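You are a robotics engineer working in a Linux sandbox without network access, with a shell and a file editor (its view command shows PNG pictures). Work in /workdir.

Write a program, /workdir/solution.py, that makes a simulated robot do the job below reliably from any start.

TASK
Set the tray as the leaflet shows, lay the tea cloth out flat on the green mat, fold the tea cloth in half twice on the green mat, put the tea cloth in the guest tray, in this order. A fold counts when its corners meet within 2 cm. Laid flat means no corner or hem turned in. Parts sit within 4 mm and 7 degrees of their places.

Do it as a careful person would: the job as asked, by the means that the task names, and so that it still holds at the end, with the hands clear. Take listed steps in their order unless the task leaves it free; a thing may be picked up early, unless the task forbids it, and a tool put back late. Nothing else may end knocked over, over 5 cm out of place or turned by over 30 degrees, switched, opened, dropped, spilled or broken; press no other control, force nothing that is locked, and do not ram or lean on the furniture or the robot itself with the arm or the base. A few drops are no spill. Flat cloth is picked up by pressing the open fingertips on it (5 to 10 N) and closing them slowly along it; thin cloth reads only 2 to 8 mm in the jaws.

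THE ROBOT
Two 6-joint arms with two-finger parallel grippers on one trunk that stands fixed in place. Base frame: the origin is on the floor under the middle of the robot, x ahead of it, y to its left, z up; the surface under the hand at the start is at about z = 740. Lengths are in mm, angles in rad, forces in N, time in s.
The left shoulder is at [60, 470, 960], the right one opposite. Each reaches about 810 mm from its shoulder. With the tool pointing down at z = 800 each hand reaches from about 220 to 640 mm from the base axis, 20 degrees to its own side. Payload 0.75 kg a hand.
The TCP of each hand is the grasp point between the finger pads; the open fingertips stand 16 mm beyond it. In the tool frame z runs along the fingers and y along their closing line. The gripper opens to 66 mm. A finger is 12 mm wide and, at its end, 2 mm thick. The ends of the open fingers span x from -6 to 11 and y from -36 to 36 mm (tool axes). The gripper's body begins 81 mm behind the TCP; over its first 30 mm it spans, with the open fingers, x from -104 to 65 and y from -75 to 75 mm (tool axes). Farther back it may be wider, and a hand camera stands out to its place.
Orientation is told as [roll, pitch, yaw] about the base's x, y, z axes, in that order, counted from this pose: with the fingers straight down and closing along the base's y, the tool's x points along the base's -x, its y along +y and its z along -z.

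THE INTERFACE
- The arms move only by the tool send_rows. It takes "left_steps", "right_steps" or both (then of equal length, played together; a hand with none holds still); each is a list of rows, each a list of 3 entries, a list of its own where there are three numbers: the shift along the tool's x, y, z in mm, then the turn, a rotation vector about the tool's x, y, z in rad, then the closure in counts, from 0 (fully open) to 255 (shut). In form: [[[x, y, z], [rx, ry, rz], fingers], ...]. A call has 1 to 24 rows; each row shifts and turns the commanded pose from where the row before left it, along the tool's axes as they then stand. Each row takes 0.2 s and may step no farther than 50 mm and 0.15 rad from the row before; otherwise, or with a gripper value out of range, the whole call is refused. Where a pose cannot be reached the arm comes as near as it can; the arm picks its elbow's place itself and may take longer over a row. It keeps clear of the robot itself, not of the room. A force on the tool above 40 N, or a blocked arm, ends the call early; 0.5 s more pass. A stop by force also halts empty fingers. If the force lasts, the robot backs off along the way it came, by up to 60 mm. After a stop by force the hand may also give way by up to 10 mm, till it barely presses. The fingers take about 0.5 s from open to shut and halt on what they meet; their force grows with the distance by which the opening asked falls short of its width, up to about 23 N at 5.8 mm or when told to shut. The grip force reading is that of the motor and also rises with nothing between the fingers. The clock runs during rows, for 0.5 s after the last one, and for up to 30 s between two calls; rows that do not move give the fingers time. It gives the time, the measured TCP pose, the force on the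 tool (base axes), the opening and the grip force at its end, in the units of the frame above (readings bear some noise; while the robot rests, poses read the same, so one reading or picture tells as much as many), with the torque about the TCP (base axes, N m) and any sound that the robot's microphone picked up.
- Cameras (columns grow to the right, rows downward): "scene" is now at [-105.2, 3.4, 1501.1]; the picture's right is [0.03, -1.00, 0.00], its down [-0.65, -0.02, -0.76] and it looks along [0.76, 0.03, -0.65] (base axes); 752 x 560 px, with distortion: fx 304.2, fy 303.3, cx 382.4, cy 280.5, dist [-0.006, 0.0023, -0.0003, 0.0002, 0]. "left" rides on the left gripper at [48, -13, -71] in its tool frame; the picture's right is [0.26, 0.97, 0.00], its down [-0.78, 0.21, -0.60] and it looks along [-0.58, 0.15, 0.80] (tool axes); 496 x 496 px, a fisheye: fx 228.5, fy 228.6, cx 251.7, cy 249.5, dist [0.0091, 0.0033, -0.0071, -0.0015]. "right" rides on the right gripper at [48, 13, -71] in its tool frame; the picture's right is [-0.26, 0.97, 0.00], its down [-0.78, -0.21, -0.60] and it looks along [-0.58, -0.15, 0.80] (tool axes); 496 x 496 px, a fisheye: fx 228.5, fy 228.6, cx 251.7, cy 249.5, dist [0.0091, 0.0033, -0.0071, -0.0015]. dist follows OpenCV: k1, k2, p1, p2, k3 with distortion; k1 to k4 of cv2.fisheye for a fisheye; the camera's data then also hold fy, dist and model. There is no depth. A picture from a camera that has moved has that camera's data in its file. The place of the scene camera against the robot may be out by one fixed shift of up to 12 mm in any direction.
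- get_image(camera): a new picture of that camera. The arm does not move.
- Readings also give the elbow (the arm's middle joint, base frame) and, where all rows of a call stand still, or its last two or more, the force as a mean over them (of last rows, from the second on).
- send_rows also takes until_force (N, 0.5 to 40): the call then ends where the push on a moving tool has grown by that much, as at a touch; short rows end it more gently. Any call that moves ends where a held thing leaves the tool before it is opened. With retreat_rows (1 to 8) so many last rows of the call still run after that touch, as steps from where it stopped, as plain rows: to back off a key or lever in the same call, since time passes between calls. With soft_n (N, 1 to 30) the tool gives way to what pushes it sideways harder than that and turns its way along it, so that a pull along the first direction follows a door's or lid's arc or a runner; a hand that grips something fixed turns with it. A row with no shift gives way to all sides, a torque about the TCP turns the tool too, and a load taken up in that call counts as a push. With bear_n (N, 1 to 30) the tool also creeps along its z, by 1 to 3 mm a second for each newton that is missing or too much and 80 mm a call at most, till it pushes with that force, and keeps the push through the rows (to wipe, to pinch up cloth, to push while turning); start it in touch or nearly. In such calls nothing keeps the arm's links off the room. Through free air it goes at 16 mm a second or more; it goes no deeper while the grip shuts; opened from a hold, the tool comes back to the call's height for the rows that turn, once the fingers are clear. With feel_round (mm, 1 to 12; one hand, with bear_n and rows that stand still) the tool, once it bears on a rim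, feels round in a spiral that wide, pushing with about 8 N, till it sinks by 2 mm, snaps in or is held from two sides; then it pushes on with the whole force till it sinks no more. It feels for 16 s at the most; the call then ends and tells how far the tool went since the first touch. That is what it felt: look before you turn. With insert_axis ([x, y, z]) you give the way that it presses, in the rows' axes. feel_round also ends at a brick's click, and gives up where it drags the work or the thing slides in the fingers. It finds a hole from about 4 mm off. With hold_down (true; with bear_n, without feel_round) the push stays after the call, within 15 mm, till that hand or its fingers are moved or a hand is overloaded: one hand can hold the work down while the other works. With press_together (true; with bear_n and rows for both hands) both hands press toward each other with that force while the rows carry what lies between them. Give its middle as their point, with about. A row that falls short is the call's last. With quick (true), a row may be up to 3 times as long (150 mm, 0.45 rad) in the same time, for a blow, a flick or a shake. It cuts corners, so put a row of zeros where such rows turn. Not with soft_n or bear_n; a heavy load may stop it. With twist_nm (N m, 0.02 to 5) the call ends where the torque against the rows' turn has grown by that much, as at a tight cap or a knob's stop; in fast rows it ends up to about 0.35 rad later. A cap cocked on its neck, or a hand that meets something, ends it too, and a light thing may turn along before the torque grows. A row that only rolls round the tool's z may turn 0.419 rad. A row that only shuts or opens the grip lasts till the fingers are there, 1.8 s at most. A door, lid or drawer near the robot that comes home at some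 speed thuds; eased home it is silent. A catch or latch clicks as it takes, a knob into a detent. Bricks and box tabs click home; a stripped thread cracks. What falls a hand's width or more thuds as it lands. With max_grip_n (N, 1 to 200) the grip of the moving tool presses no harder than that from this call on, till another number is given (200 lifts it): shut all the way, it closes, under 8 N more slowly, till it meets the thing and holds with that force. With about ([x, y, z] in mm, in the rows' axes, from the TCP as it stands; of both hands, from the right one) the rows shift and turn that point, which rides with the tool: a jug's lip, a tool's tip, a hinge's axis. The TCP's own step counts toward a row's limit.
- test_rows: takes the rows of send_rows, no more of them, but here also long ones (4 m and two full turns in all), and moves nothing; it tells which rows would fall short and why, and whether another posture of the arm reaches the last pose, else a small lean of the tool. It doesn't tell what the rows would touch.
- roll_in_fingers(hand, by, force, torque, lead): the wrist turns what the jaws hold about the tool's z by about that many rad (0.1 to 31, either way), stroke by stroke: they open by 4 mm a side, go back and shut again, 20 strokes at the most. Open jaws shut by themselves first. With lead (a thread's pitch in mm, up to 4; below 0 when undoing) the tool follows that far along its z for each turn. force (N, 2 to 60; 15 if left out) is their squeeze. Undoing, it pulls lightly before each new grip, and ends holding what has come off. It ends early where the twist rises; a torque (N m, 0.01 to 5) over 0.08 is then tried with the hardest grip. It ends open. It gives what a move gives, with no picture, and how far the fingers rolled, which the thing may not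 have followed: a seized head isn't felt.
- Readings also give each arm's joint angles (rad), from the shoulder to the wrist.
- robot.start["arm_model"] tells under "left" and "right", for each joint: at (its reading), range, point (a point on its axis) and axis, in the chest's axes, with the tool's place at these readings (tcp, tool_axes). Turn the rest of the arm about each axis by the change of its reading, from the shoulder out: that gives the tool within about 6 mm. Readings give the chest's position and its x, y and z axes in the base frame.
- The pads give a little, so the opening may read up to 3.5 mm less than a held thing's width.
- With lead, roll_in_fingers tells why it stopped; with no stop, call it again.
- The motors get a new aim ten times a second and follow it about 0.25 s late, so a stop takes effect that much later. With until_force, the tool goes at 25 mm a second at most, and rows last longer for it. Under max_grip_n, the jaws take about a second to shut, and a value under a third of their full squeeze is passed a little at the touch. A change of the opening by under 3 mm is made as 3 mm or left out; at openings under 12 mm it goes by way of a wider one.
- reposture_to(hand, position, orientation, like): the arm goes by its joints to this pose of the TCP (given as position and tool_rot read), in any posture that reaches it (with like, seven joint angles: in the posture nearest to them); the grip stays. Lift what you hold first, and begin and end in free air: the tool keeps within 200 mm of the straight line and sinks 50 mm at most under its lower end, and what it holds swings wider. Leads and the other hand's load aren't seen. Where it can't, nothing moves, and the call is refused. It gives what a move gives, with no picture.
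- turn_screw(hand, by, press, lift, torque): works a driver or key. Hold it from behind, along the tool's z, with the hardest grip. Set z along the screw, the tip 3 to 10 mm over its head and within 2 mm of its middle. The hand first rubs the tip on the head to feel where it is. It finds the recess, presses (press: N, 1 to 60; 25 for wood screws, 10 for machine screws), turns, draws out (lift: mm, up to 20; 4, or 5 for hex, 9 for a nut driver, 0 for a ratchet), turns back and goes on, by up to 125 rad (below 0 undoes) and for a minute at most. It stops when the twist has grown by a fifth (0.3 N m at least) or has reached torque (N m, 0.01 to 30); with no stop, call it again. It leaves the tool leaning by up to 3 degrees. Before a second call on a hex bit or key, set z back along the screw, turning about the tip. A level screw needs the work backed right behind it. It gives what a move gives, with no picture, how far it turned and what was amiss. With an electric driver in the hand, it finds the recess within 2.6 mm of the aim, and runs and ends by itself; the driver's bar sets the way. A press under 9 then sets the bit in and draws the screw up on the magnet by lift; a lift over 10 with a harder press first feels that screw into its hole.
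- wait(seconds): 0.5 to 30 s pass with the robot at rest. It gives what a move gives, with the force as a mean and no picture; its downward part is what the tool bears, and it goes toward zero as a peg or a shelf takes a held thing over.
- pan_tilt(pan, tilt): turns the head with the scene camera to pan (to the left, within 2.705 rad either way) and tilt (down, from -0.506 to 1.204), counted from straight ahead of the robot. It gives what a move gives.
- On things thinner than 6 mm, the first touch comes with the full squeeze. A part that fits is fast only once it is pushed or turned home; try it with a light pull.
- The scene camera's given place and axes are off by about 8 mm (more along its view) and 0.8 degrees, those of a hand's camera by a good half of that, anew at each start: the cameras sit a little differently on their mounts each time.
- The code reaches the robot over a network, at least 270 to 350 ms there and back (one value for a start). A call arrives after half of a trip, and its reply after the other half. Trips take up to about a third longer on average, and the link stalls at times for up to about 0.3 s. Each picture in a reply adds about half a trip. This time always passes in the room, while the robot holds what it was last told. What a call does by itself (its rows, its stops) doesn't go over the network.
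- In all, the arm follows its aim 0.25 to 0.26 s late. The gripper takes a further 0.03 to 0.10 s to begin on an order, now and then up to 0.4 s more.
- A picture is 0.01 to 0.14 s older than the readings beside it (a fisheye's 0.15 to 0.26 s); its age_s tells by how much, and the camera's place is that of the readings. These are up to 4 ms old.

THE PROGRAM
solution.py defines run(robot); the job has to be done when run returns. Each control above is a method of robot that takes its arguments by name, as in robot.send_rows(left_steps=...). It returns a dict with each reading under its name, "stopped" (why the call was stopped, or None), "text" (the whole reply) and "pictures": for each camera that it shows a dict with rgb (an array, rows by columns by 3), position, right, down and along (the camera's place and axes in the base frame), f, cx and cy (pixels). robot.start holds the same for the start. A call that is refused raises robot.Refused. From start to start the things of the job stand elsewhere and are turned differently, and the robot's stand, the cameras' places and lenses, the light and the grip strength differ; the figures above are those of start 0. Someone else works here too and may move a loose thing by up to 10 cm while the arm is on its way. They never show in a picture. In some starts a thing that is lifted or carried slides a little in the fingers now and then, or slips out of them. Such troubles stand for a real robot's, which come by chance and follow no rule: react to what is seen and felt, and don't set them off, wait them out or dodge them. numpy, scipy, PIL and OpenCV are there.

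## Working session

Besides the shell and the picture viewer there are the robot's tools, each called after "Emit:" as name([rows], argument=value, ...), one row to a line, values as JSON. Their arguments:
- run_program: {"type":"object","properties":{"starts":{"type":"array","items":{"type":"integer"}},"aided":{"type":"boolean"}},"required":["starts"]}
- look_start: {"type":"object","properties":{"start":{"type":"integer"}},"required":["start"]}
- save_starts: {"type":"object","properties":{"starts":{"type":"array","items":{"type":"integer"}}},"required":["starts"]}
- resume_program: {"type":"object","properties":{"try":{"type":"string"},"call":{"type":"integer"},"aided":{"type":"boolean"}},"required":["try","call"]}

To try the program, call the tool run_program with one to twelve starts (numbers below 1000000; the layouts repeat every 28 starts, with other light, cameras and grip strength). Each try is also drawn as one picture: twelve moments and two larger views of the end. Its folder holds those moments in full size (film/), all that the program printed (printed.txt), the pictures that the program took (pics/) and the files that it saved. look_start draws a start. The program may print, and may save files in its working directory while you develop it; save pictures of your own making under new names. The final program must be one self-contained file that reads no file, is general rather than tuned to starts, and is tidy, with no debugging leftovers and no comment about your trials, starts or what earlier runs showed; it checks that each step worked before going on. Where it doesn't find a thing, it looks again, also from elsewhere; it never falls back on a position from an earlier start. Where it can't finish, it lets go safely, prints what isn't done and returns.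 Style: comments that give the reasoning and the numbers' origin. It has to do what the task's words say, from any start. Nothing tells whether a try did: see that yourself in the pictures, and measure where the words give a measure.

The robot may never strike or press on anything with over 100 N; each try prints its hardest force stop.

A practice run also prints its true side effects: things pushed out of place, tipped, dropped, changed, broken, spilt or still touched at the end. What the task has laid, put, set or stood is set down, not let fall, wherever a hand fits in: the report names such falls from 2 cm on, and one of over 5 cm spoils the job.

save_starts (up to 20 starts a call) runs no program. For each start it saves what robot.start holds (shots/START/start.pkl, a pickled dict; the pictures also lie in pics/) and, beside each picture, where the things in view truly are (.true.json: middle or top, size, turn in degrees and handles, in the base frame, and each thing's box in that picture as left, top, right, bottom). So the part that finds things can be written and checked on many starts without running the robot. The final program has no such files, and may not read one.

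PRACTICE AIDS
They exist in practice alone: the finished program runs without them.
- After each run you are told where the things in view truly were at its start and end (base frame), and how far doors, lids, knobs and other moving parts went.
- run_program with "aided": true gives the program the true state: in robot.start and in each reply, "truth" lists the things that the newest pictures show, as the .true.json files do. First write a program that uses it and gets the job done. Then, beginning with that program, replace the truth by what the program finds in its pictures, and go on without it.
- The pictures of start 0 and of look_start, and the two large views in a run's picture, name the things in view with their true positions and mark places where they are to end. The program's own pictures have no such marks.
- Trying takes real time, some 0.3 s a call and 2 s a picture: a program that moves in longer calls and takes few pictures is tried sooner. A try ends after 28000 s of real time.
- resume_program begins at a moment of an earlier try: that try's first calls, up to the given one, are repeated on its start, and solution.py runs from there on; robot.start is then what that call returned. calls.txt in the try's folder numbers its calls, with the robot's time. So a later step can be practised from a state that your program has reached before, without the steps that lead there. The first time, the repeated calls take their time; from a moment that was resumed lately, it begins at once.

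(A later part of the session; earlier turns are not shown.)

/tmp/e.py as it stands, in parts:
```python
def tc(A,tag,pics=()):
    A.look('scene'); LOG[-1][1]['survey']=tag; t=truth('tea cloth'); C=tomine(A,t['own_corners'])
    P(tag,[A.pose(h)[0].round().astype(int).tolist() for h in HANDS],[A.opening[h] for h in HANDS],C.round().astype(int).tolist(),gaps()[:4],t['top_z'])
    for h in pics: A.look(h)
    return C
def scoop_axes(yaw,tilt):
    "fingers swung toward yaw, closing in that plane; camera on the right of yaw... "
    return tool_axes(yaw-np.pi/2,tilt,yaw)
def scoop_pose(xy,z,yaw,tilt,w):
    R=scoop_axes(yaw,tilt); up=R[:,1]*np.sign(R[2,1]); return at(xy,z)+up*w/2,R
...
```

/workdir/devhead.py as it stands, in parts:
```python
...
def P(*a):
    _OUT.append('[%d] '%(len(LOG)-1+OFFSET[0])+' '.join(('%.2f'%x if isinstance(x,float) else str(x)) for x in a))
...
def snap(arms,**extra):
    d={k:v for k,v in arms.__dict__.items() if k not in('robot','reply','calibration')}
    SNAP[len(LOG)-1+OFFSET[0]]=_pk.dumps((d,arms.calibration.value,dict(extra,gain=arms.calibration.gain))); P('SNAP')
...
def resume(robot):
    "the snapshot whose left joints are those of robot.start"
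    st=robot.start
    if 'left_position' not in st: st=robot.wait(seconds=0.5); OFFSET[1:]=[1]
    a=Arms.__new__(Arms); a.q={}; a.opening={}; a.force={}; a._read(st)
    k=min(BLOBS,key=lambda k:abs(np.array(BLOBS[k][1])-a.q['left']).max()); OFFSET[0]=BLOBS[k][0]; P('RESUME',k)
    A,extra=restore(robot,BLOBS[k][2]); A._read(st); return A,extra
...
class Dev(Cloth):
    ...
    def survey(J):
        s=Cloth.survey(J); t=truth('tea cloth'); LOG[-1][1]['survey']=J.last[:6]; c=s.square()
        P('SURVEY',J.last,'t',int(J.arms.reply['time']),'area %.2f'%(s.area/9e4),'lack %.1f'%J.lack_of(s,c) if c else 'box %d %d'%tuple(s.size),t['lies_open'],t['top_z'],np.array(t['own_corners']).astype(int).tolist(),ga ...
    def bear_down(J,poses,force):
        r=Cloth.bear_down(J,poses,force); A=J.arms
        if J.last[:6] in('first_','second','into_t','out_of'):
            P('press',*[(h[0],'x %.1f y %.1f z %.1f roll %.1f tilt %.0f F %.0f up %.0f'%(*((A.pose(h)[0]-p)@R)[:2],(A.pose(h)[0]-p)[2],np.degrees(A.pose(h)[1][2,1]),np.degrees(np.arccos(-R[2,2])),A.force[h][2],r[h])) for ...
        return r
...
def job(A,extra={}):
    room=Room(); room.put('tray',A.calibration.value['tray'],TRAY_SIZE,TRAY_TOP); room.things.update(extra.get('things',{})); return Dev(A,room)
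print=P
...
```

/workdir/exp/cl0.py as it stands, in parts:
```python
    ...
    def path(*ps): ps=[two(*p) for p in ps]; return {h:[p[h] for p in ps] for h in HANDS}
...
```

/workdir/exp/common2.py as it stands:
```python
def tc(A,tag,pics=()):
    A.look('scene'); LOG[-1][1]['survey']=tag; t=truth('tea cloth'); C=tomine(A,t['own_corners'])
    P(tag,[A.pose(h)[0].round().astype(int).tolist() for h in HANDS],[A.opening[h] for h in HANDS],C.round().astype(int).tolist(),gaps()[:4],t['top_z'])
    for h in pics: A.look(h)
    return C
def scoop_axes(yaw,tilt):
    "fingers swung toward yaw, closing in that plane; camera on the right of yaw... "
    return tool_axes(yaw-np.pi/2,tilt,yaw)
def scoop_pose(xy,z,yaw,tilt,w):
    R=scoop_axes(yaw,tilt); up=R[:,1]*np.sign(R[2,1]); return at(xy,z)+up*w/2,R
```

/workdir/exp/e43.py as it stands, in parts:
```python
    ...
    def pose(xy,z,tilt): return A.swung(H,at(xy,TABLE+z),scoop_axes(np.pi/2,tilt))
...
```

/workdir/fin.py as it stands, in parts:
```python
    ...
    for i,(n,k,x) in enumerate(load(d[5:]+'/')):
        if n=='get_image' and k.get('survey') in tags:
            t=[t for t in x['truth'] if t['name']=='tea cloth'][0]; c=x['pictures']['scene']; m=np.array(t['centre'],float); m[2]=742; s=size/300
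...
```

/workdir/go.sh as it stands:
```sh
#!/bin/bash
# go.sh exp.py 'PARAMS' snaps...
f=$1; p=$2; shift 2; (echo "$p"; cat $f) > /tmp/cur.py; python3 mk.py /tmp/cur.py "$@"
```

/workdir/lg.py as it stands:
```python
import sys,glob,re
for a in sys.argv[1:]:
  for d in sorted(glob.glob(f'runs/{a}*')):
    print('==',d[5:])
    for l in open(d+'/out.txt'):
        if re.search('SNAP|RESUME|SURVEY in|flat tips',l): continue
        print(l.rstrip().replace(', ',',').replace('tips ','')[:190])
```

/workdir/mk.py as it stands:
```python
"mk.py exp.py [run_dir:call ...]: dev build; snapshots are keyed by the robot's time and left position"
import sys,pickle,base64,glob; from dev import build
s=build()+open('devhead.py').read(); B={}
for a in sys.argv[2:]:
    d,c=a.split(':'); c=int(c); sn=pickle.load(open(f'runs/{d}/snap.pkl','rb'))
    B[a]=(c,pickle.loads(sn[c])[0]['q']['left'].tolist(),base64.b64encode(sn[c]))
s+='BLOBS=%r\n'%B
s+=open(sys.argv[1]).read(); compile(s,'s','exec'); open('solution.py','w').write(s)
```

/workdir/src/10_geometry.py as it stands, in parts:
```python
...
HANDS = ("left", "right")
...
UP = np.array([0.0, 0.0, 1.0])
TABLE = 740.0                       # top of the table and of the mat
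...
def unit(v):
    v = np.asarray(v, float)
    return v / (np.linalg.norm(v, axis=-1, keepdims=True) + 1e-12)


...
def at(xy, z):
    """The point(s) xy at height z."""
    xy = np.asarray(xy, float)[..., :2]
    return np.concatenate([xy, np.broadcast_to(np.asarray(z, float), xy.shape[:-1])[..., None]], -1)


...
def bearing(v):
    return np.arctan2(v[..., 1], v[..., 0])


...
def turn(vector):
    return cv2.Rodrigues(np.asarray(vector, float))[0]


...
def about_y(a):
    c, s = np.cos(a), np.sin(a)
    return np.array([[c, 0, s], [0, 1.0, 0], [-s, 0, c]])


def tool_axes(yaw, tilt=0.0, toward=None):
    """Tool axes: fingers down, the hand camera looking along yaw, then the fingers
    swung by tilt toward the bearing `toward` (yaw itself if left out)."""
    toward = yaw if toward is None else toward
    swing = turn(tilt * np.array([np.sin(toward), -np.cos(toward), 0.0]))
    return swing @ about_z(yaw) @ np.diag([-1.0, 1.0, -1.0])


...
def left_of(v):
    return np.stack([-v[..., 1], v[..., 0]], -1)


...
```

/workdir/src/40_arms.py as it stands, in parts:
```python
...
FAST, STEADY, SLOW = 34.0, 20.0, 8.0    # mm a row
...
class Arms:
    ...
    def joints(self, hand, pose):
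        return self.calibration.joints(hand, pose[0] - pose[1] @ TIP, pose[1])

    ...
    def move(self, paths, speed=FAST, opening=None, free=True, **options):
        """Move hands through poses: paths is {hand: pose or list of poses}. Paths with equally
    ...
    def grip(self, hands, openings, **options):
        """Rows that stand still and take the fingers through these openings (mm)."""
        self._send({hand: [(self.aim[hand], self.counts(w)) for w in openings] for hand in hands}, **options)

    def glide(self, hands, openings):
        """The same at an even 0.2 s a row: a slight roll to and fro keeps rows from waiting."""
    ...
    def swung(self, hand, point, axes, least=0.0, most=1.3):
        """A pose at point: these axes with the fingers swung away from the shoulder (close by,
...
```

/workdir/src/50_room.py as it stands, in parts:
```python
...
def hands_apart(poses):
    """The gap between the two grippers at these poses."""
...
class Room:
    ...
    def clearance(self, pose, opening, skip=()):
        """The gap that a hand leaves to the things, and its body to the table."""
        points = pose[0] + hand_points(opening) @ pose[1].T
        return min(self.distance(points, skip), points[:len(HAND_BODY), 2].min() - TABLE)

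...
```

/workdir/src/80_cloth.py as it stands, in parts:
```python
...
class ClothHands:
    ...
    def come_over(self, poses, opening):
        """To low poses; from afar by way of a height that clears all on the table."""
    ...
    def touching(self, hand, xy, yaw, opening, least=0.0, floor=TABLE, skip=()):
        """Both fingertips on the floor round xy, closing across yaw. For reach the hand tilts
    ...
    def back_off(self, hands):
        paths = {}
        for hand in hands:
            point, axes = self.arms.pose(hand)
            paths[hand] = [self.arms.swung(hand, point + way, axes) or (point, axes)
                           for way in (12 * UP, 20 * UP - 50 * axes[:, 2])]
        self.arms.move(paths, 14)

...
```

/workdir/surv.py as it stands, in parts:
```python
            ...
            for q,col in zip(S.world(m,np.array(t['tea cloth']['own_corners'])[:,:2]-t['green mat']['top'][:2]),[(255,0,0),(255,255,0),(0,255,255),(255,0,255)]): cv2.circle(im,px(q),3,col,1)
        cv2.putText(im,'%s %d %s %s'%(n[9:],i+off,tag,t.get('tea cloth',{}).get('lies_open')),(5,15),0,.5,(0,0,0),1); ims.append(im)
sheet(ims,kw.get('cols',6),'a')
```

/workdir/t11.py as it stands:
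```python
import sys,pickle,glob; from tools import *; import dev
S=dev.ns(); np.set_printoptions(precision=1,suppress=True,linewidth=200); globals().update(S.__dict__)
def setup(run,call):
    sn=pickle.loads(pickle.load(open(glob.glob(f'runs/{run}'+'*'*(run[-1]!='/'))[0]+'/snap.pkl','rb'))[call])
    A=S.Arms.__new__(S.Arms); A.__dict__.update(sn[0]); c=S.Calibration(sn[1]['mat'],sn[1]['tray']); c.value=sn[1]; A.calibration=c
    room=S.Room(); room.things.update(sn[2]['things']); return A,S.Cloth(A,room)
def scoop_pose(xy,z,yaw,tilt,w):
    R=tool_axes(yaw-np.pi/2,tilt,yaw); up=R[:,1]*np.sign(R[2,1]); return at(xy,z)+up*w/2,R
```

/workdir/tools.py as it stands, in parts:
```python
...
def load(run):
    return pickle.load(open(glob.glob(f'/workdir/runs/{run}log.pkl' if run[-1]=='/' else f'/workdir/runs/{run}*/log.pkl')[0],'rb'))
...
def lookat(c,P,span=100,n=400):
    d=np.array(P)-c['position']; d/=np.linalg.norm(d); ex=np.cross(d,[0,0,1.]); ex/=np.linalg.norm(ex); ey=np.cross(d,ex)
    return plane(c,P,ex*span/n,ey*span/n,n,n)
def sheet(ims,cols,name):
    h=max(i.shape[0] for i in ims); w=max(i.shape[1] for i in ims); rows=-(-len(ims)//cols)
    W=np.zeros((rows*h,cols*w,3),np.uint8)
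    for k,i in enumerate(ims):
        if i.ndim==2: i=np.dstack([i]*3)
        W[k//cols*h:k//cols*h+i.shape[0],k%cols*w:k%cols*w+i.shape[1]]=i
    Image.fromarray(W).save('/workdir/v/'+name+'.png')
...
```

View /workdir/v/a.png

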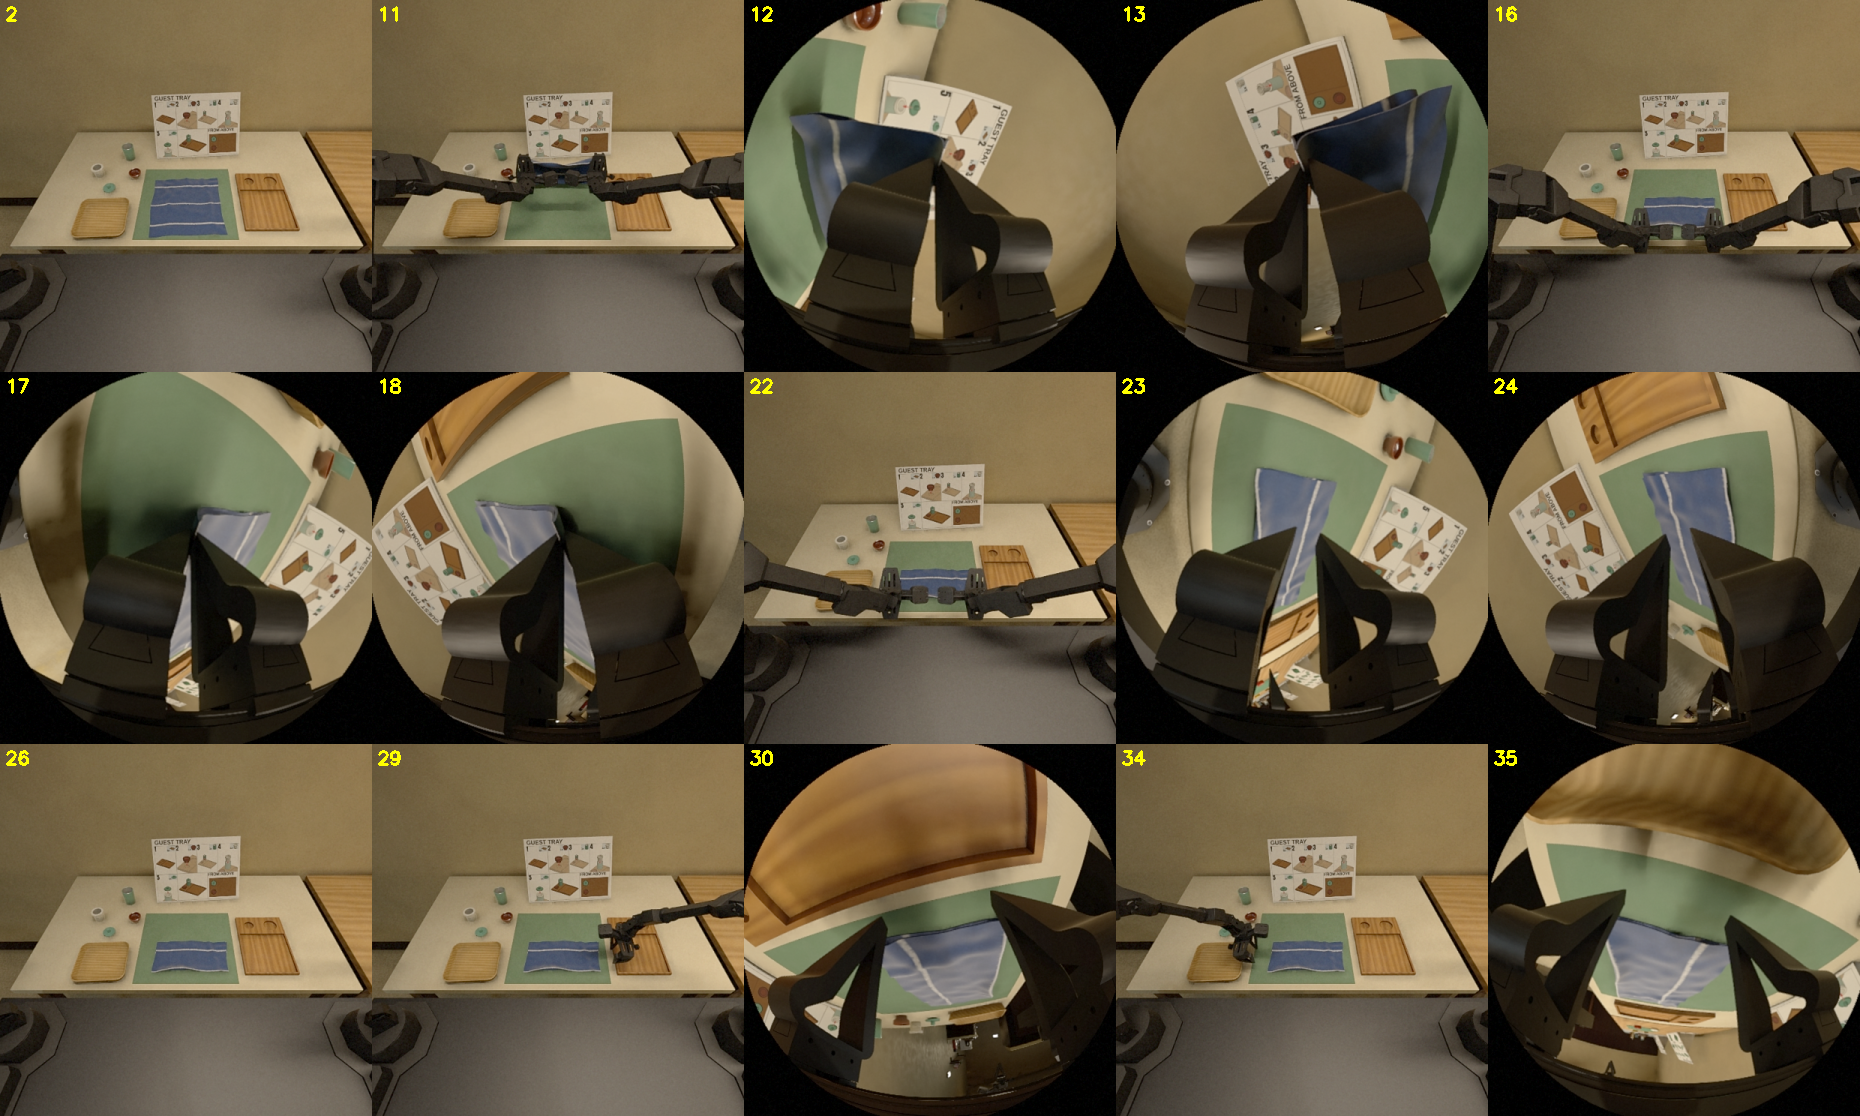

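```bash
cd /workdir && python3 - <<'E' 2>&1
from tools import *
L=load('072'); ims=[]
def g(im): return (255*(im/255.)**.7).astype(np.uint8)
ims.append(g(lookat(L[30][2]['pictures']['right'],[345,-130,745],span=110,n=450)))
ims.append(g(lookat(L[35][2]['pictures']['left'],[345,160,745],span=110,n=450)))
ims.append(g(lookat(L[26][2]['pictures']['scene'],[400,10,745],span=330,n=450)))
ims.append(g(lookat(L[24][2]['pictures']['right'],[370,-60,745],span=220,n=450)))
sheet(ims,4,'a')
E
```

```text
(no output)
```

View /workdir/v/a.png

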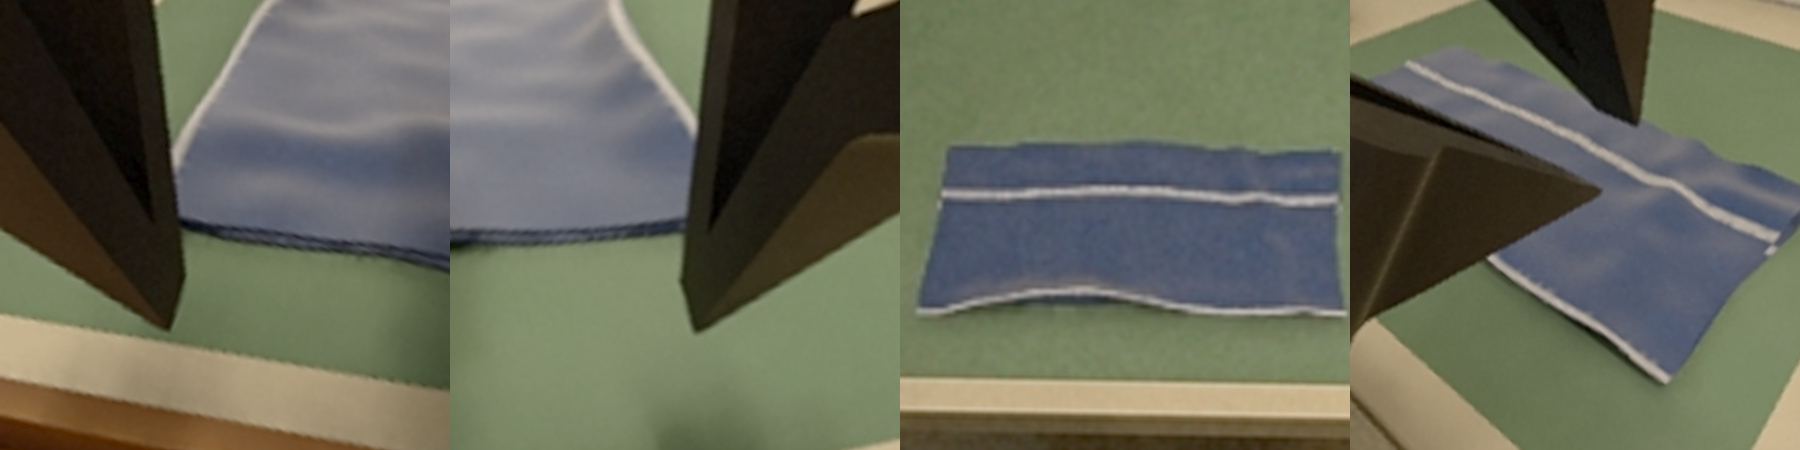

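```bash
cd /workdir
cat > exp/e47.py <<'E'
@harness
def run(robot):
    A,x=resume(robot); J=job(A,x); s=J.survey(); C=tc(A,'start')
    held=np.argsort(C[:,1])[:2]; foot=np.argsort(C[:,1])[2:]
    O=C[held].mean(0)[:2]; u=unit(C[foot].mean(0)[:2]-O); v=-left_of(u)
    P1=O-KIN*v+INS*u
    pl=J.touching("left",P1,bearing(-u),40.,.4); pl=(at(P1,pl[0][2]),pl[1])
    J.come_over({'left':(pl[0]+30*UP,pl[1])},40.); J.bear_down({'left':pl},4.); tc(A,'onflange',['left'])
    A.glide(['left'],np.linspace(40,14,6)[1:]); A.grip(['left'],[0,0]); tc(A,'gripped',['left'])
    look=scoop_pose(O-45*v-60*u,TABLE+12,bearing(u),TILT,W)
    J.come_over({'right':look},W)
    A.move({'left':[A.swung('left',pl[0]+z*UP+at(a*v+z*.08*u,0),about_y(-.3*z/LIFT)@turn([-.25*z/LIFT,0,0])@pl[1]) for z,a in ((40,8),(LIFT,25))]},SLOW); C=tc(A,'lift',['right'])
    O=C[held].mean(0)[:2]; e=unit(A.pose('left')[0][:2]-INS*u-O); n=-left_of(e); n*=np.sign(n@u); P('edge',O,e)
    A.move({'right':[scoop_pose(O+a*e+d*n,TABLE+z,bearing(u),TILT,W) for a,d,z in ((35,-25,2),(35,DEPTH,2),(D,DEPTH,4))]},SLOW); C=tc(A,'under',['right'])
    end=scoop_pose(O+D*e+DEPTH*n,TABLE+4,bearing(u),TILT,12.)
    A.move({'right':end},4,opening=(W,12.)); A.grip(['right'],[0,0]); C=tc(A,'shut',HANDS)
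    p,R=A.pose('right'); P('in hand',(C[held]-p)@R)
    snap(A,things=J.room.things,O=O,u=u,held=held,foot=foot)
    RK=pl[1]; X=450; L=272
    def both(X,y,z,th,span=SPAN,dy=0):
        d=np.array([0,-np.cos(th),np.sin(th)]); ps=np.array([X,y,TABLE+z]); pk=ps-[span,-dy,0]-DS*d; s=th/1.57
        return {'right':A.swung('right',ps,scoop_axes(np.pi/2,.73-SR*s)),'left':A.swung('left',pk,about_y(-.15*(1-s))@turn([-.25*(1-s)*(z>60)-ROT*s,0,0])@RK)}
    def go(pts,v=12):
        ps=[both(*p) for p in pts]; A.move({h:[p[h] for p in ps] for h in HANDS},v)
    go([(X-15,-125,70,.4,SPAN-10),(X,-120,140,1.1),(X,-100,220,1.57),(X,-80,L+25,1.57)])
    for k in range(N):
        go([(X,-110,L+25,1.57),(X,YF-50,L+15,1.57)]); A.grip(HANDS,[0]*5); tc(A,'hang',HANDS if k==0 else ())
        go([(X,YF-20,L-5,1.57),(X,YF+40,L-20,1.57),(X,YF+100,L*.82,1.57),(X,YF+150,L*.69,1.57),(X,YF+205,140,1.57)]); C=tc(A,'top',['right'])
        if k<N-1: go([(X,YF+150,L*.75,1.57),(X,YF+80,L+10,1.57)])
    p,R=A.pose('right'); off=(C[held].mean(0)-p)@R; P('in hand',(C[held]-p)@R)
    snap(A,things=J.room.things,O=O,u=u,held=held,foot=foot)
    for k,angles in enumerate(((0,20,40),(55,70),(80,90))):
        f=C[foot].mean(0); end=f[:2]+[-22,28]; cy=f[1]+150
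        go([(X+(end[0]-X)*min(1,a/60),cy+(end[1]-cy)*np.sin(np.radians(a)),12+(135-12)*np.cos(np.radians(a)),1.57*(1-a/90)) for a in angles],8); C=tc(A,'arc%d'%k,['right'])
    A.grip(HANDS,[24.]); J.back_off(HANDS); tc(A,'free',HANDS); J.survey()
E
(cat exp/common2.py exp/e47.py) > /tmp/e.py; ./go.sh /tmp/e.py 'KIN=138;INS=10;LIFT=100;TILT=.73;W=40;D=25;DEPTH=18;SPAN=110;DS=-12;YF=-120;ROT=0.9;SR=.05;N=2' 072_start22:148
cat > zoom.py <<'E'
"zoom.py run tags centre span: scene zooms at tags, hand zooms at tag*"
import sys; from tools import *
L=load(sys.argv[1]); tags=sys.argv[2].split(','); ims=[]; tag=None
for i,(n,k,r) in enumerate(L):
    if n!='get_image': tag=None; continue
    tag=k.get('survey',tag); cam=k['camera']
    if cam=='scene': m=[t for t in r['truth'] if t['name']=='tea cloth'][0]['centre']
    if (cam=='scene' and tag in tags) or (cam!='scene' and (str(tag)+cam[0] in tags)):
        im=r['pictures'][cam]['rgb'][:360,68:428] if cam!='scene' else lookat(r['pictures'][cam],m,span=float(sys.argv[3]),n=360)
        im=(255*(im/255.)**.65).astype(np.uint8).copy(); cv2.putText(im,'%d %s %s'%(i,cam[0],tag),(5,20),0,.55,(255,255,0),1); ims.append(im)
sheet(ims,min(5,len(ims)),'a')
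E
```

```text
(no output)
```

Emit:
resume_program(try="072_start22", call=148, aided=true)

```text
start 22: the program ran to its end; ended at 464 s after 60 calls; force stops 0; side effects: none; picture: runs/073_start22/film.png
truly, at the start (base frame, mm): drip bowl middle [605.0, 271.0, 755.0], turned -81.0 degrees; tea mug middle [740.0, 322.0, 777.0], turned 99.0 degrees; tea infuser middle [618.0, 445.0, 764.0], turned -53.0 degrees; mug lid middle [527.0, 377.0, 754.0], turned 92.0 degrees; tea cloth middle [361.0, 362.0, 760.0], its own corners [[282.0, 439.0, 750.0], [296.0, 270.0, 749.0], [430.0, 276.0, 745.0], [437.0, 454.0, 745.0]], 32% lying open; green mat top [465.0, 30.0, 740.0], turned -90.0 degrees; tray top [413.0, -300.0, 746.0], turned -90.0 degrees; bamboo basket middle [363.0, 362.0, 755.0], turned -88.0 degrees
truly, at the end (base frame, mm): drip bowl middle [605.0, 271.0, 755.0], turned -81.0 degrees; tea mug middle [740.0, 322.0, 777.0], turned 99.0 degrees; tea infuser middle [618.0, 445.0, 764.0], turned -53.0 degrees; mug lid middle [527.0, 377.0, 754.0], turned 92.0 degrees; tea cloth middle [396.0, -14.0, 745.0], its own corners [[469.0, -84.0, 743.0], [469.0, -82.0, 755.0], [478.0, -77.0, 744.0], [456.0, -86.0, 743.0]], 28% lying open; green mat top [465.0, 30.0, 740.0], turned -90.0 degrees; tray top [413.0, -226.0, 746.0], turned -93.0 degrees; bamboo basket middle [363.0, 360.0, 755.0], turned -88.0 degrees; red tin middle [410.0, -970.0, 750.0], turned -90.0 degrees
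```

```bash
cd /workdir && python3 lg.py 073; python3 zoom.py 073 grippedl,liftr,shutr,hangr,top,arc0r,arc2r,freel,in 320
```

```text
== 073_start22
[151] start [[291,641,988],[290,-640,985]] [14.3,14.1] [[471,-144,743],[471,-136,748],[473,157,742],[470,157,741]] [8,3,301,293] 756.00
[155] onflange [[333,-128,746],[291,-640,987]] [40.3,14.1] [[471,-144,743],[471,-136,748],[473,157,742],[470,157,741]] [8,3,301,293] 756.00
[159] gripped [[334,-129,745],[291,-641,988]] [4.8,14.1] [[461,-149,743],[460,-142,747],[474,151,742],[471,151,741]] [7,3,300,293] 756.00
[163] lift [[356,-118,834],[432,-189,766]] [1.8,40.3] [[449,-161,741],[450,-153,745],[471,140,742],[469,140,741]] [8,2,302,294] 844.00
[164] edge [ 449.6 -156.6] [-1.   0.3]
[166] under [[357,-118,835],[435,-117,761]] [1.8,39.4] [[465,-119,760],[466,-120,769],[471,139,742],[469,140,741]] [1,2,259,259] 846.00
[170] shut [[357,-118,838],[432,-122,753]] [1.8,11.2] [[465,-120,762],[460,-116,775],[471,139,742],[469,139,741]] [6,2,259,255] 848.00
[172] in hand [[-32.8   8.1  -5. ]
 [-27.8  19.9 -11.9]]
[177] hang [[343,-169,1045],[449,-169,1026]] [1.8,2.4] [[476,-178,1024],[475,-170,1044],[456,-163,759],[446,-173,756]] [8,14,30,20] 1055.00
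[182] top [[339,84,890],[445,88,884]] [1.8,2.4] [[473,79,881],[470,87,904],[477,-78,743],[453,-85,746]] [9,25,165,165] 904.00
[187] hang [[343,-169,1040],[451,-173,1028]] [1.8,2.4] [[477,-183,1026],[474,-174,1048],[467,-179,763],[458,-175,757]] [9,10,21,9] 1051.00
[190] top [[338,83,889],[445,89,883]] [1.8,2.4] [[473,79,881],[469,88,903],[474,-82,743],[452,-89,745]] [10,23,169,170] 903.00
[191] in hand [[-28.5  -8.7  -4.8]
 [-24.5  12.2 -16.2]]
[193] arc0 [[337,-20,855],[444,-15,841]] [1.8,2.4] [[472,-24,839],[468,-15,862],[474,-75,743],[453,-84,745]] [10,23,63,60] 866.00
[196] arc1 [[335,-55,802],[441,-43,796]] [1.8,2.4] [[469,-51,794],[464,-43,817],[474,-75,743],[453,-84,745]] [9,23,37,34] 817.00
[199] arc2 [[335,-61,754],[440,-51,751]] [1.8,2.4] [[471,-55,751],[462,-51,772],[475,-72,744],[453,-81,744]] [10,24,32,25] 772.00
[203] free [[294,-53,809],[452,-94,809]] [23.8,24.4] [[469,-84,743],[469,-82,755],[478,-77,744],[456,-86,743]] [2,24,13,10] 767.00
[208] real 261.86
```

View /workdir/v/a.png

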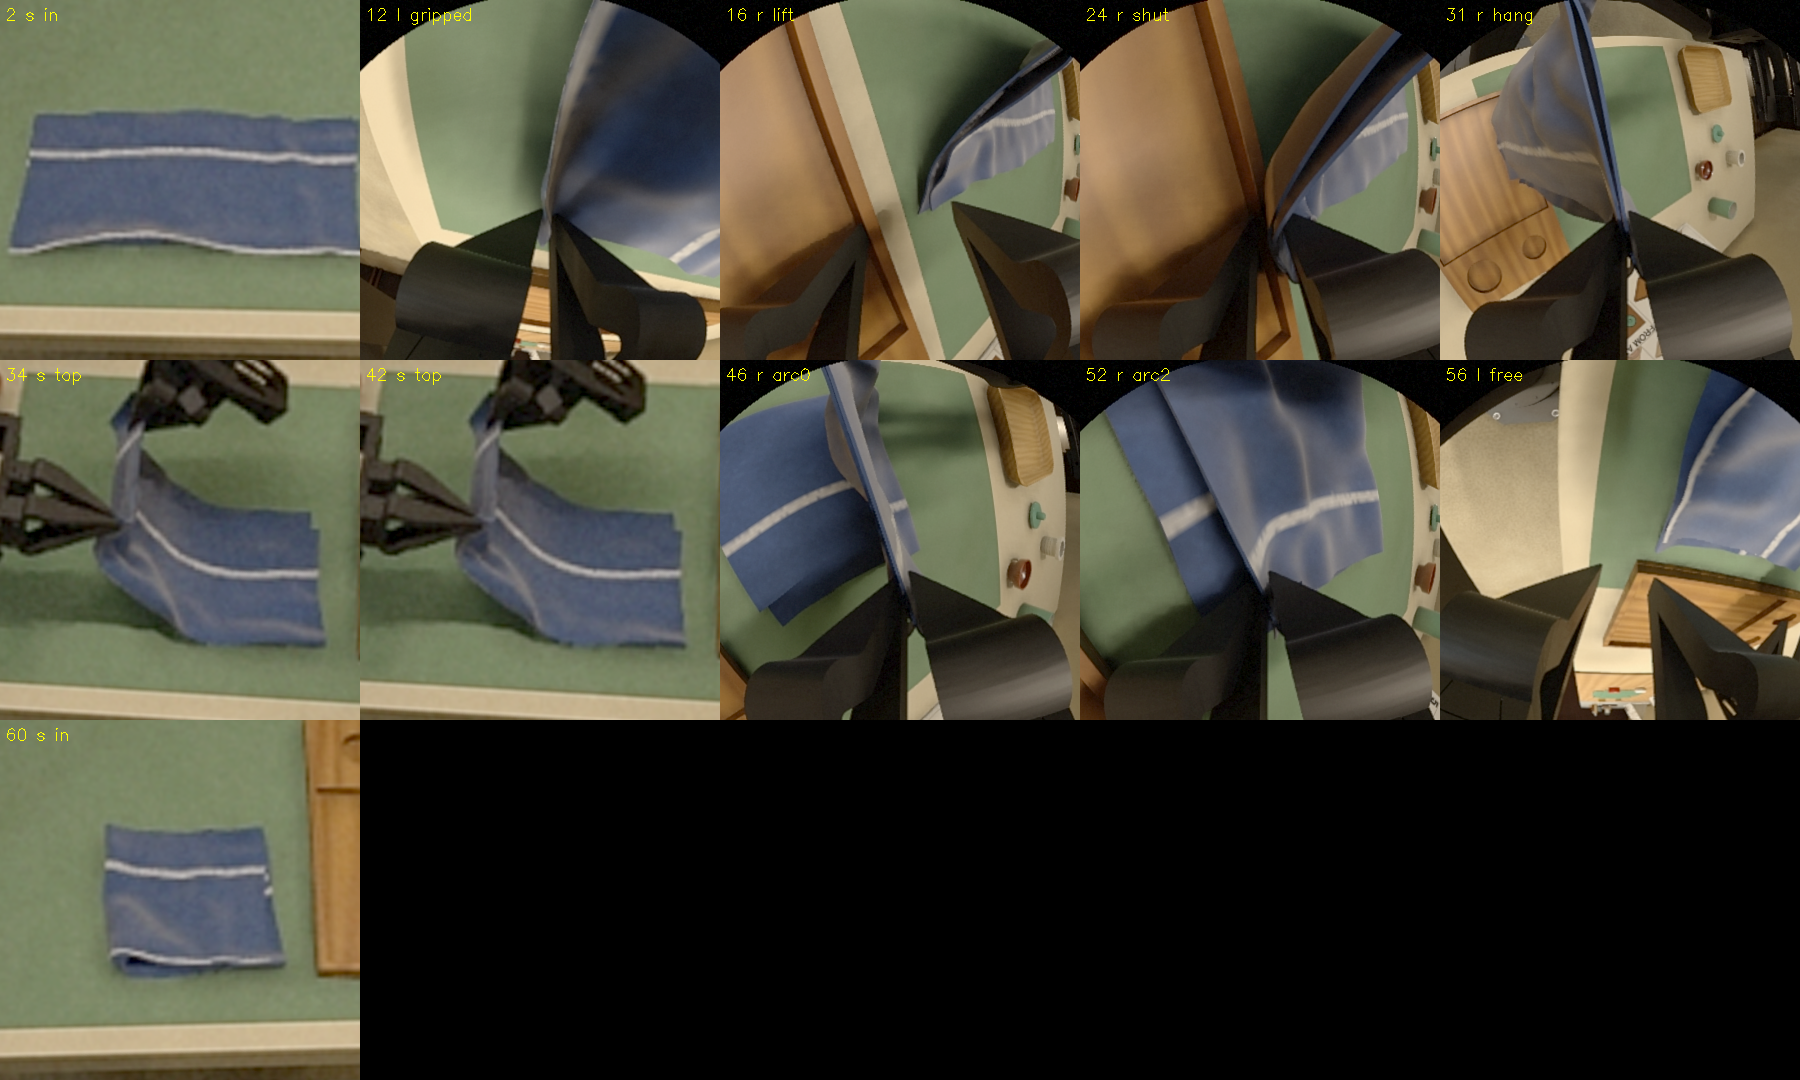

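```bash
cd /workdir
python3 lg.py 068; cat exp/e43.py; python3 zoom.py 068 in,arc0,arc1,arc2,free,freer,freel,top 320
```

```text
== 068_start22
[169] start [[325,-83,824],[381,-96,756]] [1.8,2.4] [[409,-121,761],[418,-112,770],[431,156,742],[426,156,741]] [13,5,278,268] 832.00
[174] alone [[453,150,903],[385,-99,786]] [65.8,2.4] [[414,-122,794],[421,-107,805],[430,153,742],[425,153,741]] [17,5,275,260] 805.00
[178] top [[454,151,903],[385,-144,877]] [65.8,2.4] [[417,-158,895],[420,-143,899],[447,69,742],[442,69,741]] [15,5,228,214] 899.00
[182] arc0 [[454,151,902],[393,3,847]] [65.8,2.4] [[421,-11,872],[427,9,870],[447,69,742],[442,69,741]] [21,5,83,63] 872.00
[186] arc1 [[454,151,902],[397,39,791]] [65.8,2.4] [[421,24,819],[428,43,819],[447,69,742],[442,69,741]] [20,5,50,32] 819.00
[190] arc2 [[454,151,902],[397,49,752]] [65.8,2.4] [[418,31,781],[420,44,788],[448,68,742],[443,68,741]] [13,5,45,37] 788.00
[192] tilt 0.98
[195] free [[454,151,901],[377,47,813]] [65.8,24.4] [[434,78,762],[444,89,742],[448,69,742],[443,69,741]] [15,5,13,20] 775.00
[200] real 128.92
@harness
def run(robot):
    A,x=resume(robot); J=job(A,x); held,foot=x['held'],x['foot']; C=tc(A,'start')
    H='right'; p,R=A.pose(H)
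    def pose(xy,z,tilt): return A.swung(H,at(xy,TABLE+z),scoop_axes(np.pi/2,tilt))
    X=p[0]+5
    A.move({H:pose((X,p[1]-5),45,.6)},SLOW)
    A.grip(['left'],[30.]); J.back_off(['left']); A.move({'left':(np.array([450.,150,900]),tool_axes(-2.,.3))},opening=66); tc(A,'alone',HANDS)
    A.move({H:[pose((X,-125),100,.3),pose((X,-145),TOP,0.)]},10); C=tc(A,'top',HANDS)
    for k,angles in enumerate(((20,40),(55,70),(80,90))):
        f=C[foot].mean(0); end=np.array([f[0]-GX,f[1]-GY]); cy=f[1]-150
        A.move({H:[pose((X+(end[0]-X)*min(1,a/60),cy+(end[1]-cy)*np.sin(np.radians(a))),8+(TOP-8)*np.cos(np.radians(a)),-.6*a/90) for a in angles]},8); C=tc(A,'arc%d'%k,HANDS)
    P('tilt',np.degrees(np.arcsin(A.pose(H)[1][1,2])))
    A.grip([H],[24.]); J.back_off([H]); tc(A,'free',HANDS); J.survey()
```

```bash
cd /workdir
cat > exp/flipA.py <<'E'
def bothA(A,X,y,z,phi,span=110,dk=10,yaw=0.):
    c=np.array([0,np.cos(phi),-np.sin(phi)]); ps=np.array([X,y,TABLE+z]); pk=ps-[span,0,0]-dk*c; s=phi/np.pi
    t=np.interp(s,(0,.25,.5,.75,1),KT); lean=np.interp(s,(0,.25,.5,.75,1),KL)
    return {'right':A.swung('right',ps,scoop_axes(np.pi/2,np.interp(s,(0,.25,.5,1),ST))),'left':A.swung('left',pk,about_y(-lean)@tool_axes(-np.pi/2+phi*ROLL,t))}
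E
cat > /tmp/chk.py <<'E'
import sys; sys.path.insert(0,'/workdir')
from t11 import *
exec(open('exp/common2.py').read()); exec(open('exp/flipA.py').read())
A,J=setup('071_start22/',162)
KT=(.6,.7,.6,.3,0); KL=(.25,.3,.4,.45,.45); ST=(.73,.7,.4,0); ROLL=1
X=435
for yf in (70,30,130):
  pts=[(X-15,-125,70,.4),(X,-135,110,.8),(X,min(yf-205,-100),135,1.15)]+[(X,yf-150+130*np.sin(a),12+123*np.cos(a),1.57+a) for a in np.radians([0,20,40,55,70,80,90])]
  for p in pts:
    b=bothA(A,*p); K,Sx=b['left'],b['right']; print(np.round(p,1),None if K is None else A.joints('left',K).round(1),None if Sx is None else A.joints('right',Sx).round(1),K and Sx and (round(hands_apart([K,Sx])),K[1][:,2].round(1),Sx[1][:,2].round(1),round(J.room.clearance(K,0)),round(J.room.clearance(Sx,0))))
E
python3 /tmp/chk.py 2>&1
```

```text
[ 420.  -125.    70.     0.4] [-1.3  0.8  1.3  0.8  0.4 -0.7] [ 0.5  0.5  1.8  1.1  0.7 -0.3] (50, array([ 0.4, -0.6, -0.7]), array([ 0. ,  0.7, -0.8]), 18, 60)
[ 435.  -135.   110.     0.8] [-1.3  0.8  1.2  1.1  0.7 -1.2] [ 0.5  0.5  1.8  0.9  0.8 -0.1] (67, array([ 0.7, -0.4, -0.6]), array([ 0. ,  0.6, -0.8]), 33, 93)
[ 435.  -135.   135.     1.2] [-1.4  0.9  0.9  1.   1.  -1.4] [0.5 0.4 1.7 0.7 0.9 0.2] (72, array([ 0.8, -0.2, -0.6]), array([ 0. ,  0.5, -0.8]), 43, 118)
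[435.  -80.  135.    1.6] [-1.4  0.9  1.   1.   1.3 -1.8] [0.7 0.6 1.4 0.4 1.  0.5] (64, array([ 0.8, -0. , -0.5]), array([ 0. ,  0.4, -0.9]), 45, 118)
[435.  -35.5 127.6   1.9] [-1.4  0.8  1.1  0.9  1.4 -2. ] [0.8 0.7 1.1 0.3 1.1 0.7] (50, array([ 0.8,  0.2, -0.6]), array([ 0. ,  0.3, -1. ]), 42, 138)
[435.    3.6 106.2   2.3] [-1.3  0.7  1.3  0.7  1.3 -2.3] [0.8 0.9 0.8 0.2 1.3 0.8] (33, array([ 0.6,  0.2, -0.7]), array([ 0. ,  0.2, -1. ]), 43, 150)
[435.   26.5  82.5   2.5] [-1.3  0.7  1.4  0.6  1.2 -2.6] [0.9 1.  0.7 0.1 1.3 0.9] (13, array([ 0.5,  0.2, -0.8]), array([ 0. ,  0.2, -1. ]), 35, 131)
[435.   42.2  54.1   2.8] [-1.2  0.7  1.5  0.6  1.  -2.8] [0.9 1.1 0.6 0.1 1.2 0.9] (4, array([ 0.5,  0.1, -0.9]), array([ 0.1,  0.2, -1. ]), 28, 112)
[435.   48.   33.4   3. ] [-1.2  0.7  1.5  0.5  1.1 -2.8] [0.9 1.1 0.7 0.  1.1 0.9] (-10, array([ 0.4,  0.2, -0.9]), array([ 0.1,  0.2, -1. ]), 34, 87)
[435.   50.   12.    3.1] [-1.2  0.6  1.8  0.8  0.6  2.8] [0.9 1.1 0.8 0.  1.  1. ] (0, array([ 0.5, -0.1, -0.9]), array([ 0.2,  0.2, -1. ]), 25, 63)
[ 420.  -125.    70.     0.4] [-1.3  0.8  1.3  0.8  0.4 -0.7] [ 0.5  0.5  1.8  1.1  0.7 -0.3] (50, array([ 0.4, -0.6, -0.7]), array([ 0. ,  0.7, -0.8]), 18, 60)
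[ 435.  -135.   110.     0.8] [-1.3  0.8  1.2  1.1  0.7 -1.2] [ 0.5  0.5  1.8  0.9  0.8 -0.1] (67, array([ 0.7, -0.4, -0.6]), array([ 0. ,  0.6, -0.8]), 33, 93)
[ 435.  -175.   135.     1.2] [-1.4  1.1  0.6  1.   1.  -1.4] [0.4 0.4 1.8 0.7 0.9 0.1] (72, array([ 0.8, -0.3, -0.5]), array([ 0. ,  0.5, -0.8]), 37, 118)
[ 435.  -120.   135.     1.6] [-1.4  1.1  0.6  1.   1.4 -1.6] [0.6 0.5 1.5 0.4 0.9 0.4] (64, array([ 0.8, -0. , -0.5]), array([ 0. ,  0.4, -0.9]), 44, 118)
[435.  -75.5 127.6   1.9] [-1.4  1.   0.7  0.8  1.5 -1.9] [0.7 0.6 1.3 0.3 1.  0.6] (50, array([ 0.8,  0.2, -0.6]), array([ 0. ,  0.3, -1. ]), 42, 117)
[435.  -36.4 106.2   2.3] [-1.3  0.9  1.   0.7  1.4 -2.2] [0.8 0.8 1.1 0.2 1.2 0.8] (33, array([ 0.6,  0.2, -0.7]), array([ 0. ,  0.2, -1. ]), 43, 131)
[435.  -13.5  82.5   2.5] [-1.3  0.8  1.2  0.6  1.3 -2.5] [0.8 0.9 0.9 0.1 1.3 0.8] (18, array([ 0.5,  0.2, -0.8]), array([ 0. ,  0.2, -1. ]), 35, 134)
[435.    2.2  54.1   2.8] [-1.2  0.8  1.3  0.6  1.1 -2.8] [0.9 1.1 0.6 0.1 1.4 0.9] (10, array([ 0.5,  0.1, -0.9]), array([ 0. ,  0.1, -1. ]), 26, 115)
[435.    8.   33.4   3. ] [-1.2  0.8  1.3  0.4  1.1 -2.8] [0.9 1.1 0.6 0.  1.3 0.9] (0, array([ 0.4,  0.2, -0.9]), array([ 0. ,  0.1, -1. ]), 32, 100)
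[435.   10.   12.    3.1] [-1.2  0.7  1.7  0.8  0.6  2.8] [0.9 1.1 0.8 0.  1.1 0.9] (11, array([ 0.5, -0.1, -0.9]), array([ 0.1,  0.1, -1. ]), 24, 74)
[ 420.  -125.    70.     0.4] [-1.3  0.8  1.3  0.8  0.4 -0.7] [ 0.5  0.5  1.8  1.1  0.7 -0.3] (50, array([ 0.4, -0.6, -0.7]), array([ 0. ,  0.7, -0.8]), 18, 60)
[ 435.  -135.   110.     0.8] [-1.3  0.8  1.2  1.1  0.7 -1.2] [ 0.5  0.5  1.8  0.9  0.8 -0.1] (67, array([ 0.7, -0.4, -0.6]), array([ 0. ,  0.6, -0.8]), 33, 93)
[ 435.  -100.   135.     1.2] [-1.4  0.8  1.2  1.1  1.  -1.5] [0.6 0.5 1.6 0.6 0.9 0.2] (72, array([ 0.8, -0.2, -0.6]), array([ 0. ,  0.5, -0.8]), 43, 118)
[435.  -20.  135.    1.6] [-1.4  0.7  1.4  1.1  1.2 -1.9] [0.8 0.7 1.1 0.3 1.  0.7] (64, array([ 0.8, -0. , -0.5]), array([ 0. ,  0.4, -0.9]), 45, 146)
[435.   24.5 127.6   1.9] [-1.3  0.6  1.5  0.9  1.2 -2.1] [0.8 0.9 0.8 0.2 1.3 0.8] (50, array([ 0.8,  0.2, -0.6]), array([ 0. ,  0.3, -1. ]), 42, 165)
[435.   63.6 106.2   2.3] [-1.3  0.6  1.6  0.8  1.2 -2.4] [0.9 1.  0.6 0.2 1.2 0.9] (22, array([ 0.6,  0.2, -0.7]), array([ 0.1,  0.3, -0.9]), 43, 153)
[435.   86.5  82.5   2.5] [-1.2  0.5  1.7  0.7  1.  -2.6] [0.9 1.1 0.6 0.1 1.1 0.9] (1, array([ 0.5,  0.2, -0.8]), array([ 0.1,  0.4, -0.9]), 35, 124)
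[435.  102.2  54.1   2.8] [-1.2  0.5  1.8  0.6  0.9 -2.8] [1.  1.1 0.6 0.1 0.9 0.9] (-7, array([ 0.4,  0.2, -0.9]), array([ 0.2,  0.4, -0.9]), 30, 90)
[435.  108.   33.4   3. ] [-1.1  0.5  2.   1.   0.6  2.8] [1.  1.1 0.8 0.1 0.7 1. ] (10, array([ 0.5, -0.1, -0.8]), array([ 0.3,  0.4, -0.9]), 18, 61)
[435.  110.   12.    3.1] [-1.1  0.5  2.   0.9  0.5  2.8] [1.  1.1 0.9 0.  0.6 1. ] (6, array([ 0.5, -0. , -0.9]), array([ 0.3,  0.5, -0.8]), 27, 34)
```

```bash
cd /workdir && cat > exp/e48.py <<'E'
@harness
def run(robot):
    A,x=resume(robot); J=job(A,x); held,foot=x['held'],x['foot']; C=tc(A,'start'); X=435
    def go(pts,v=12):
        ps=[bothA(A,*p) for p in pts]; A.move({h:[p[h] for p in ps] for h in HANDS},v)
    go([(X-15,-125,70,.4,100),(X,-135,110,.8),(X,YF-205,135,1.15)]); C=tc(A,'top',HANDS)
    for k,angles in enumerate(((0,20,40),(55,70),(80,90))):
        f=C[foot].mean(0); end=f[:2]+[-22,-GY]; cy=f[1]-150
        go([(X+(end[0]-X)*min(1,a/60),cy+(end[1]-cy)*np.sin(np.radians(a)),12+(135-12)*np.cos(np.radians(a)),1.57+np.radians(a)) for a in angles],8); C=tc(A,'arc%d'%k,HANDS)
    snap(A,things=J.room.things,held=held,foot=foot)
    A.grip(HANDS,[24.]); tc(A,'open'); J.back_off(HANDS); tc(A,'free',HANDS); J.survey()
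E
P='KT=(.6,.7,.6,.3,0); KL=(.25,.3,.4,.5,.55); ST=(.73,.7,.4,.35); ROLL=.85;YF=70;GY=25'
sed -i "s/^KT=.*/$P/; s/for yf in (70,30,130)/for yf in (70,)/" /tmp/chk.py; python3 /tmp/chk.py 2>&1 | tail -5; (cat exp/common2.py exp/flipA.py exp/e48.py) > /tmp/e.py; ./go.sh /tmp/e.py "$P" 071_start22:162
```

```text
[435.    3.6 106.2   2.3] [-1.3  0.7  1.4  0.9  1.2 -2.1] [0.8 0.8 1.  0.3 1.1 0.7] (49, array([ 0.7,  0.1, -0.7]), array([ 0. ,  0.4, -0.9]), 36, 137)
[435.   26.5  82.5   2.5] [-1.3  0.7  1.5  0.8  1.1 -2.4] [0.8 0.9 0.9 0.3 1.1 0.8] (38, array([ 0.6,  0.1, -0.8]), array([ 0. ,  0.4, -0.9]), 32, 122)
[435.   42.2  54.1   2.8] [-1.2  0.6  1.6  0.8  1.  -2.6] [0.8 1.  0.8 0.3 1.1 0.8] (24, array([ 0.6,  0.1, -0.8]), array([ 0. ,  0.4, -0.9]), 19, 102)
[435.   48.   33.4   3. ] [-1.2  0.6  1.7  0.8  0.8 -2.7] [0.9 1.1 0.7 0.3 1.1 0.8] (20, array([ 0.5,  0.1, -0.8]), array([ 0. ,  0.3, -0.9]), 19, 82)
[435.   50.   12.    3.1] [-1.2  0.7  1.7  0.7  0.8 -2.8] [0.9 1.1 0.8 0.3 1.  0.8] (14, array([ 0.5,  0.1, -0.9]), array([ 0. ,  0.4, -0.9]), 23, 58)
```

Emit:
resume_program(try="071_start22", call=162, aided=true)

```text
start 22: the program ran to its end; ended at 428 s after 28 calls; force stops 0; side effects: none; picture: runs/074_start22/film.png
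truly, at the start (base frame, mm): drip bowl middle [605.0, 271.0, 755.0], turned -81.0 degrees; tea mug middle [740.0, 322.0, 777.0], turned 99.0 degrees; tea infuser middle [618.0, 445.0, 764.0], turned -53.0 degrees; mug lid middle [527.0, 377.0, 754.0], turned 92.0 degrees; tea cloth middle [361.0, 362.0, 760.0], its own corners [[282.0, 439.0, 750.0], [296.0, 270.0, 749.0], [430.0, 276.0, 745.0], [437.0, 454.0, 745.0]], 32% lying open; green mat top [465.0, 30.0, 740.0], turned -90.0 degrees; tray top [413.0, -300.0, 746.0], turned -90.0 degrees; bamboo basket middle [363.0, 362.0, 755.0], turned -88.0 degrees
truly, at the end (base frame, mm): drip bowl middle [605.0, 271.0, 755.0], turned -81.0 degrees; tea mug middle [740.0, 322.0, 777.0], turned 99.0 degrees; tea infuser middle [618.0, 445.0, 764.0], turned -53.0 degrees; mug lid middle [527.0, 377.0, 754.0], turned 92.0 degrees; tea cloth middle [380.0, 10.0, 748.0], its own corners [[445.0, 2.0, 749.0], [424.0, 13.0, 768.0], [450.0, 65.0, 742.0], [445.0, 64.0, 741.0]], 23% lying open; green mat top [465.0, 30.0, 740.0], turned -90.0 degrees; tray top [413.0, -300.0, 746.0], turned -90.0 degrees; bamboo basket middle [363.0, 360.0, 755.0], turned -88.0 degrees; red tin middle [410.0, -970.0, 750.0], turned -90.0 degrees
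```

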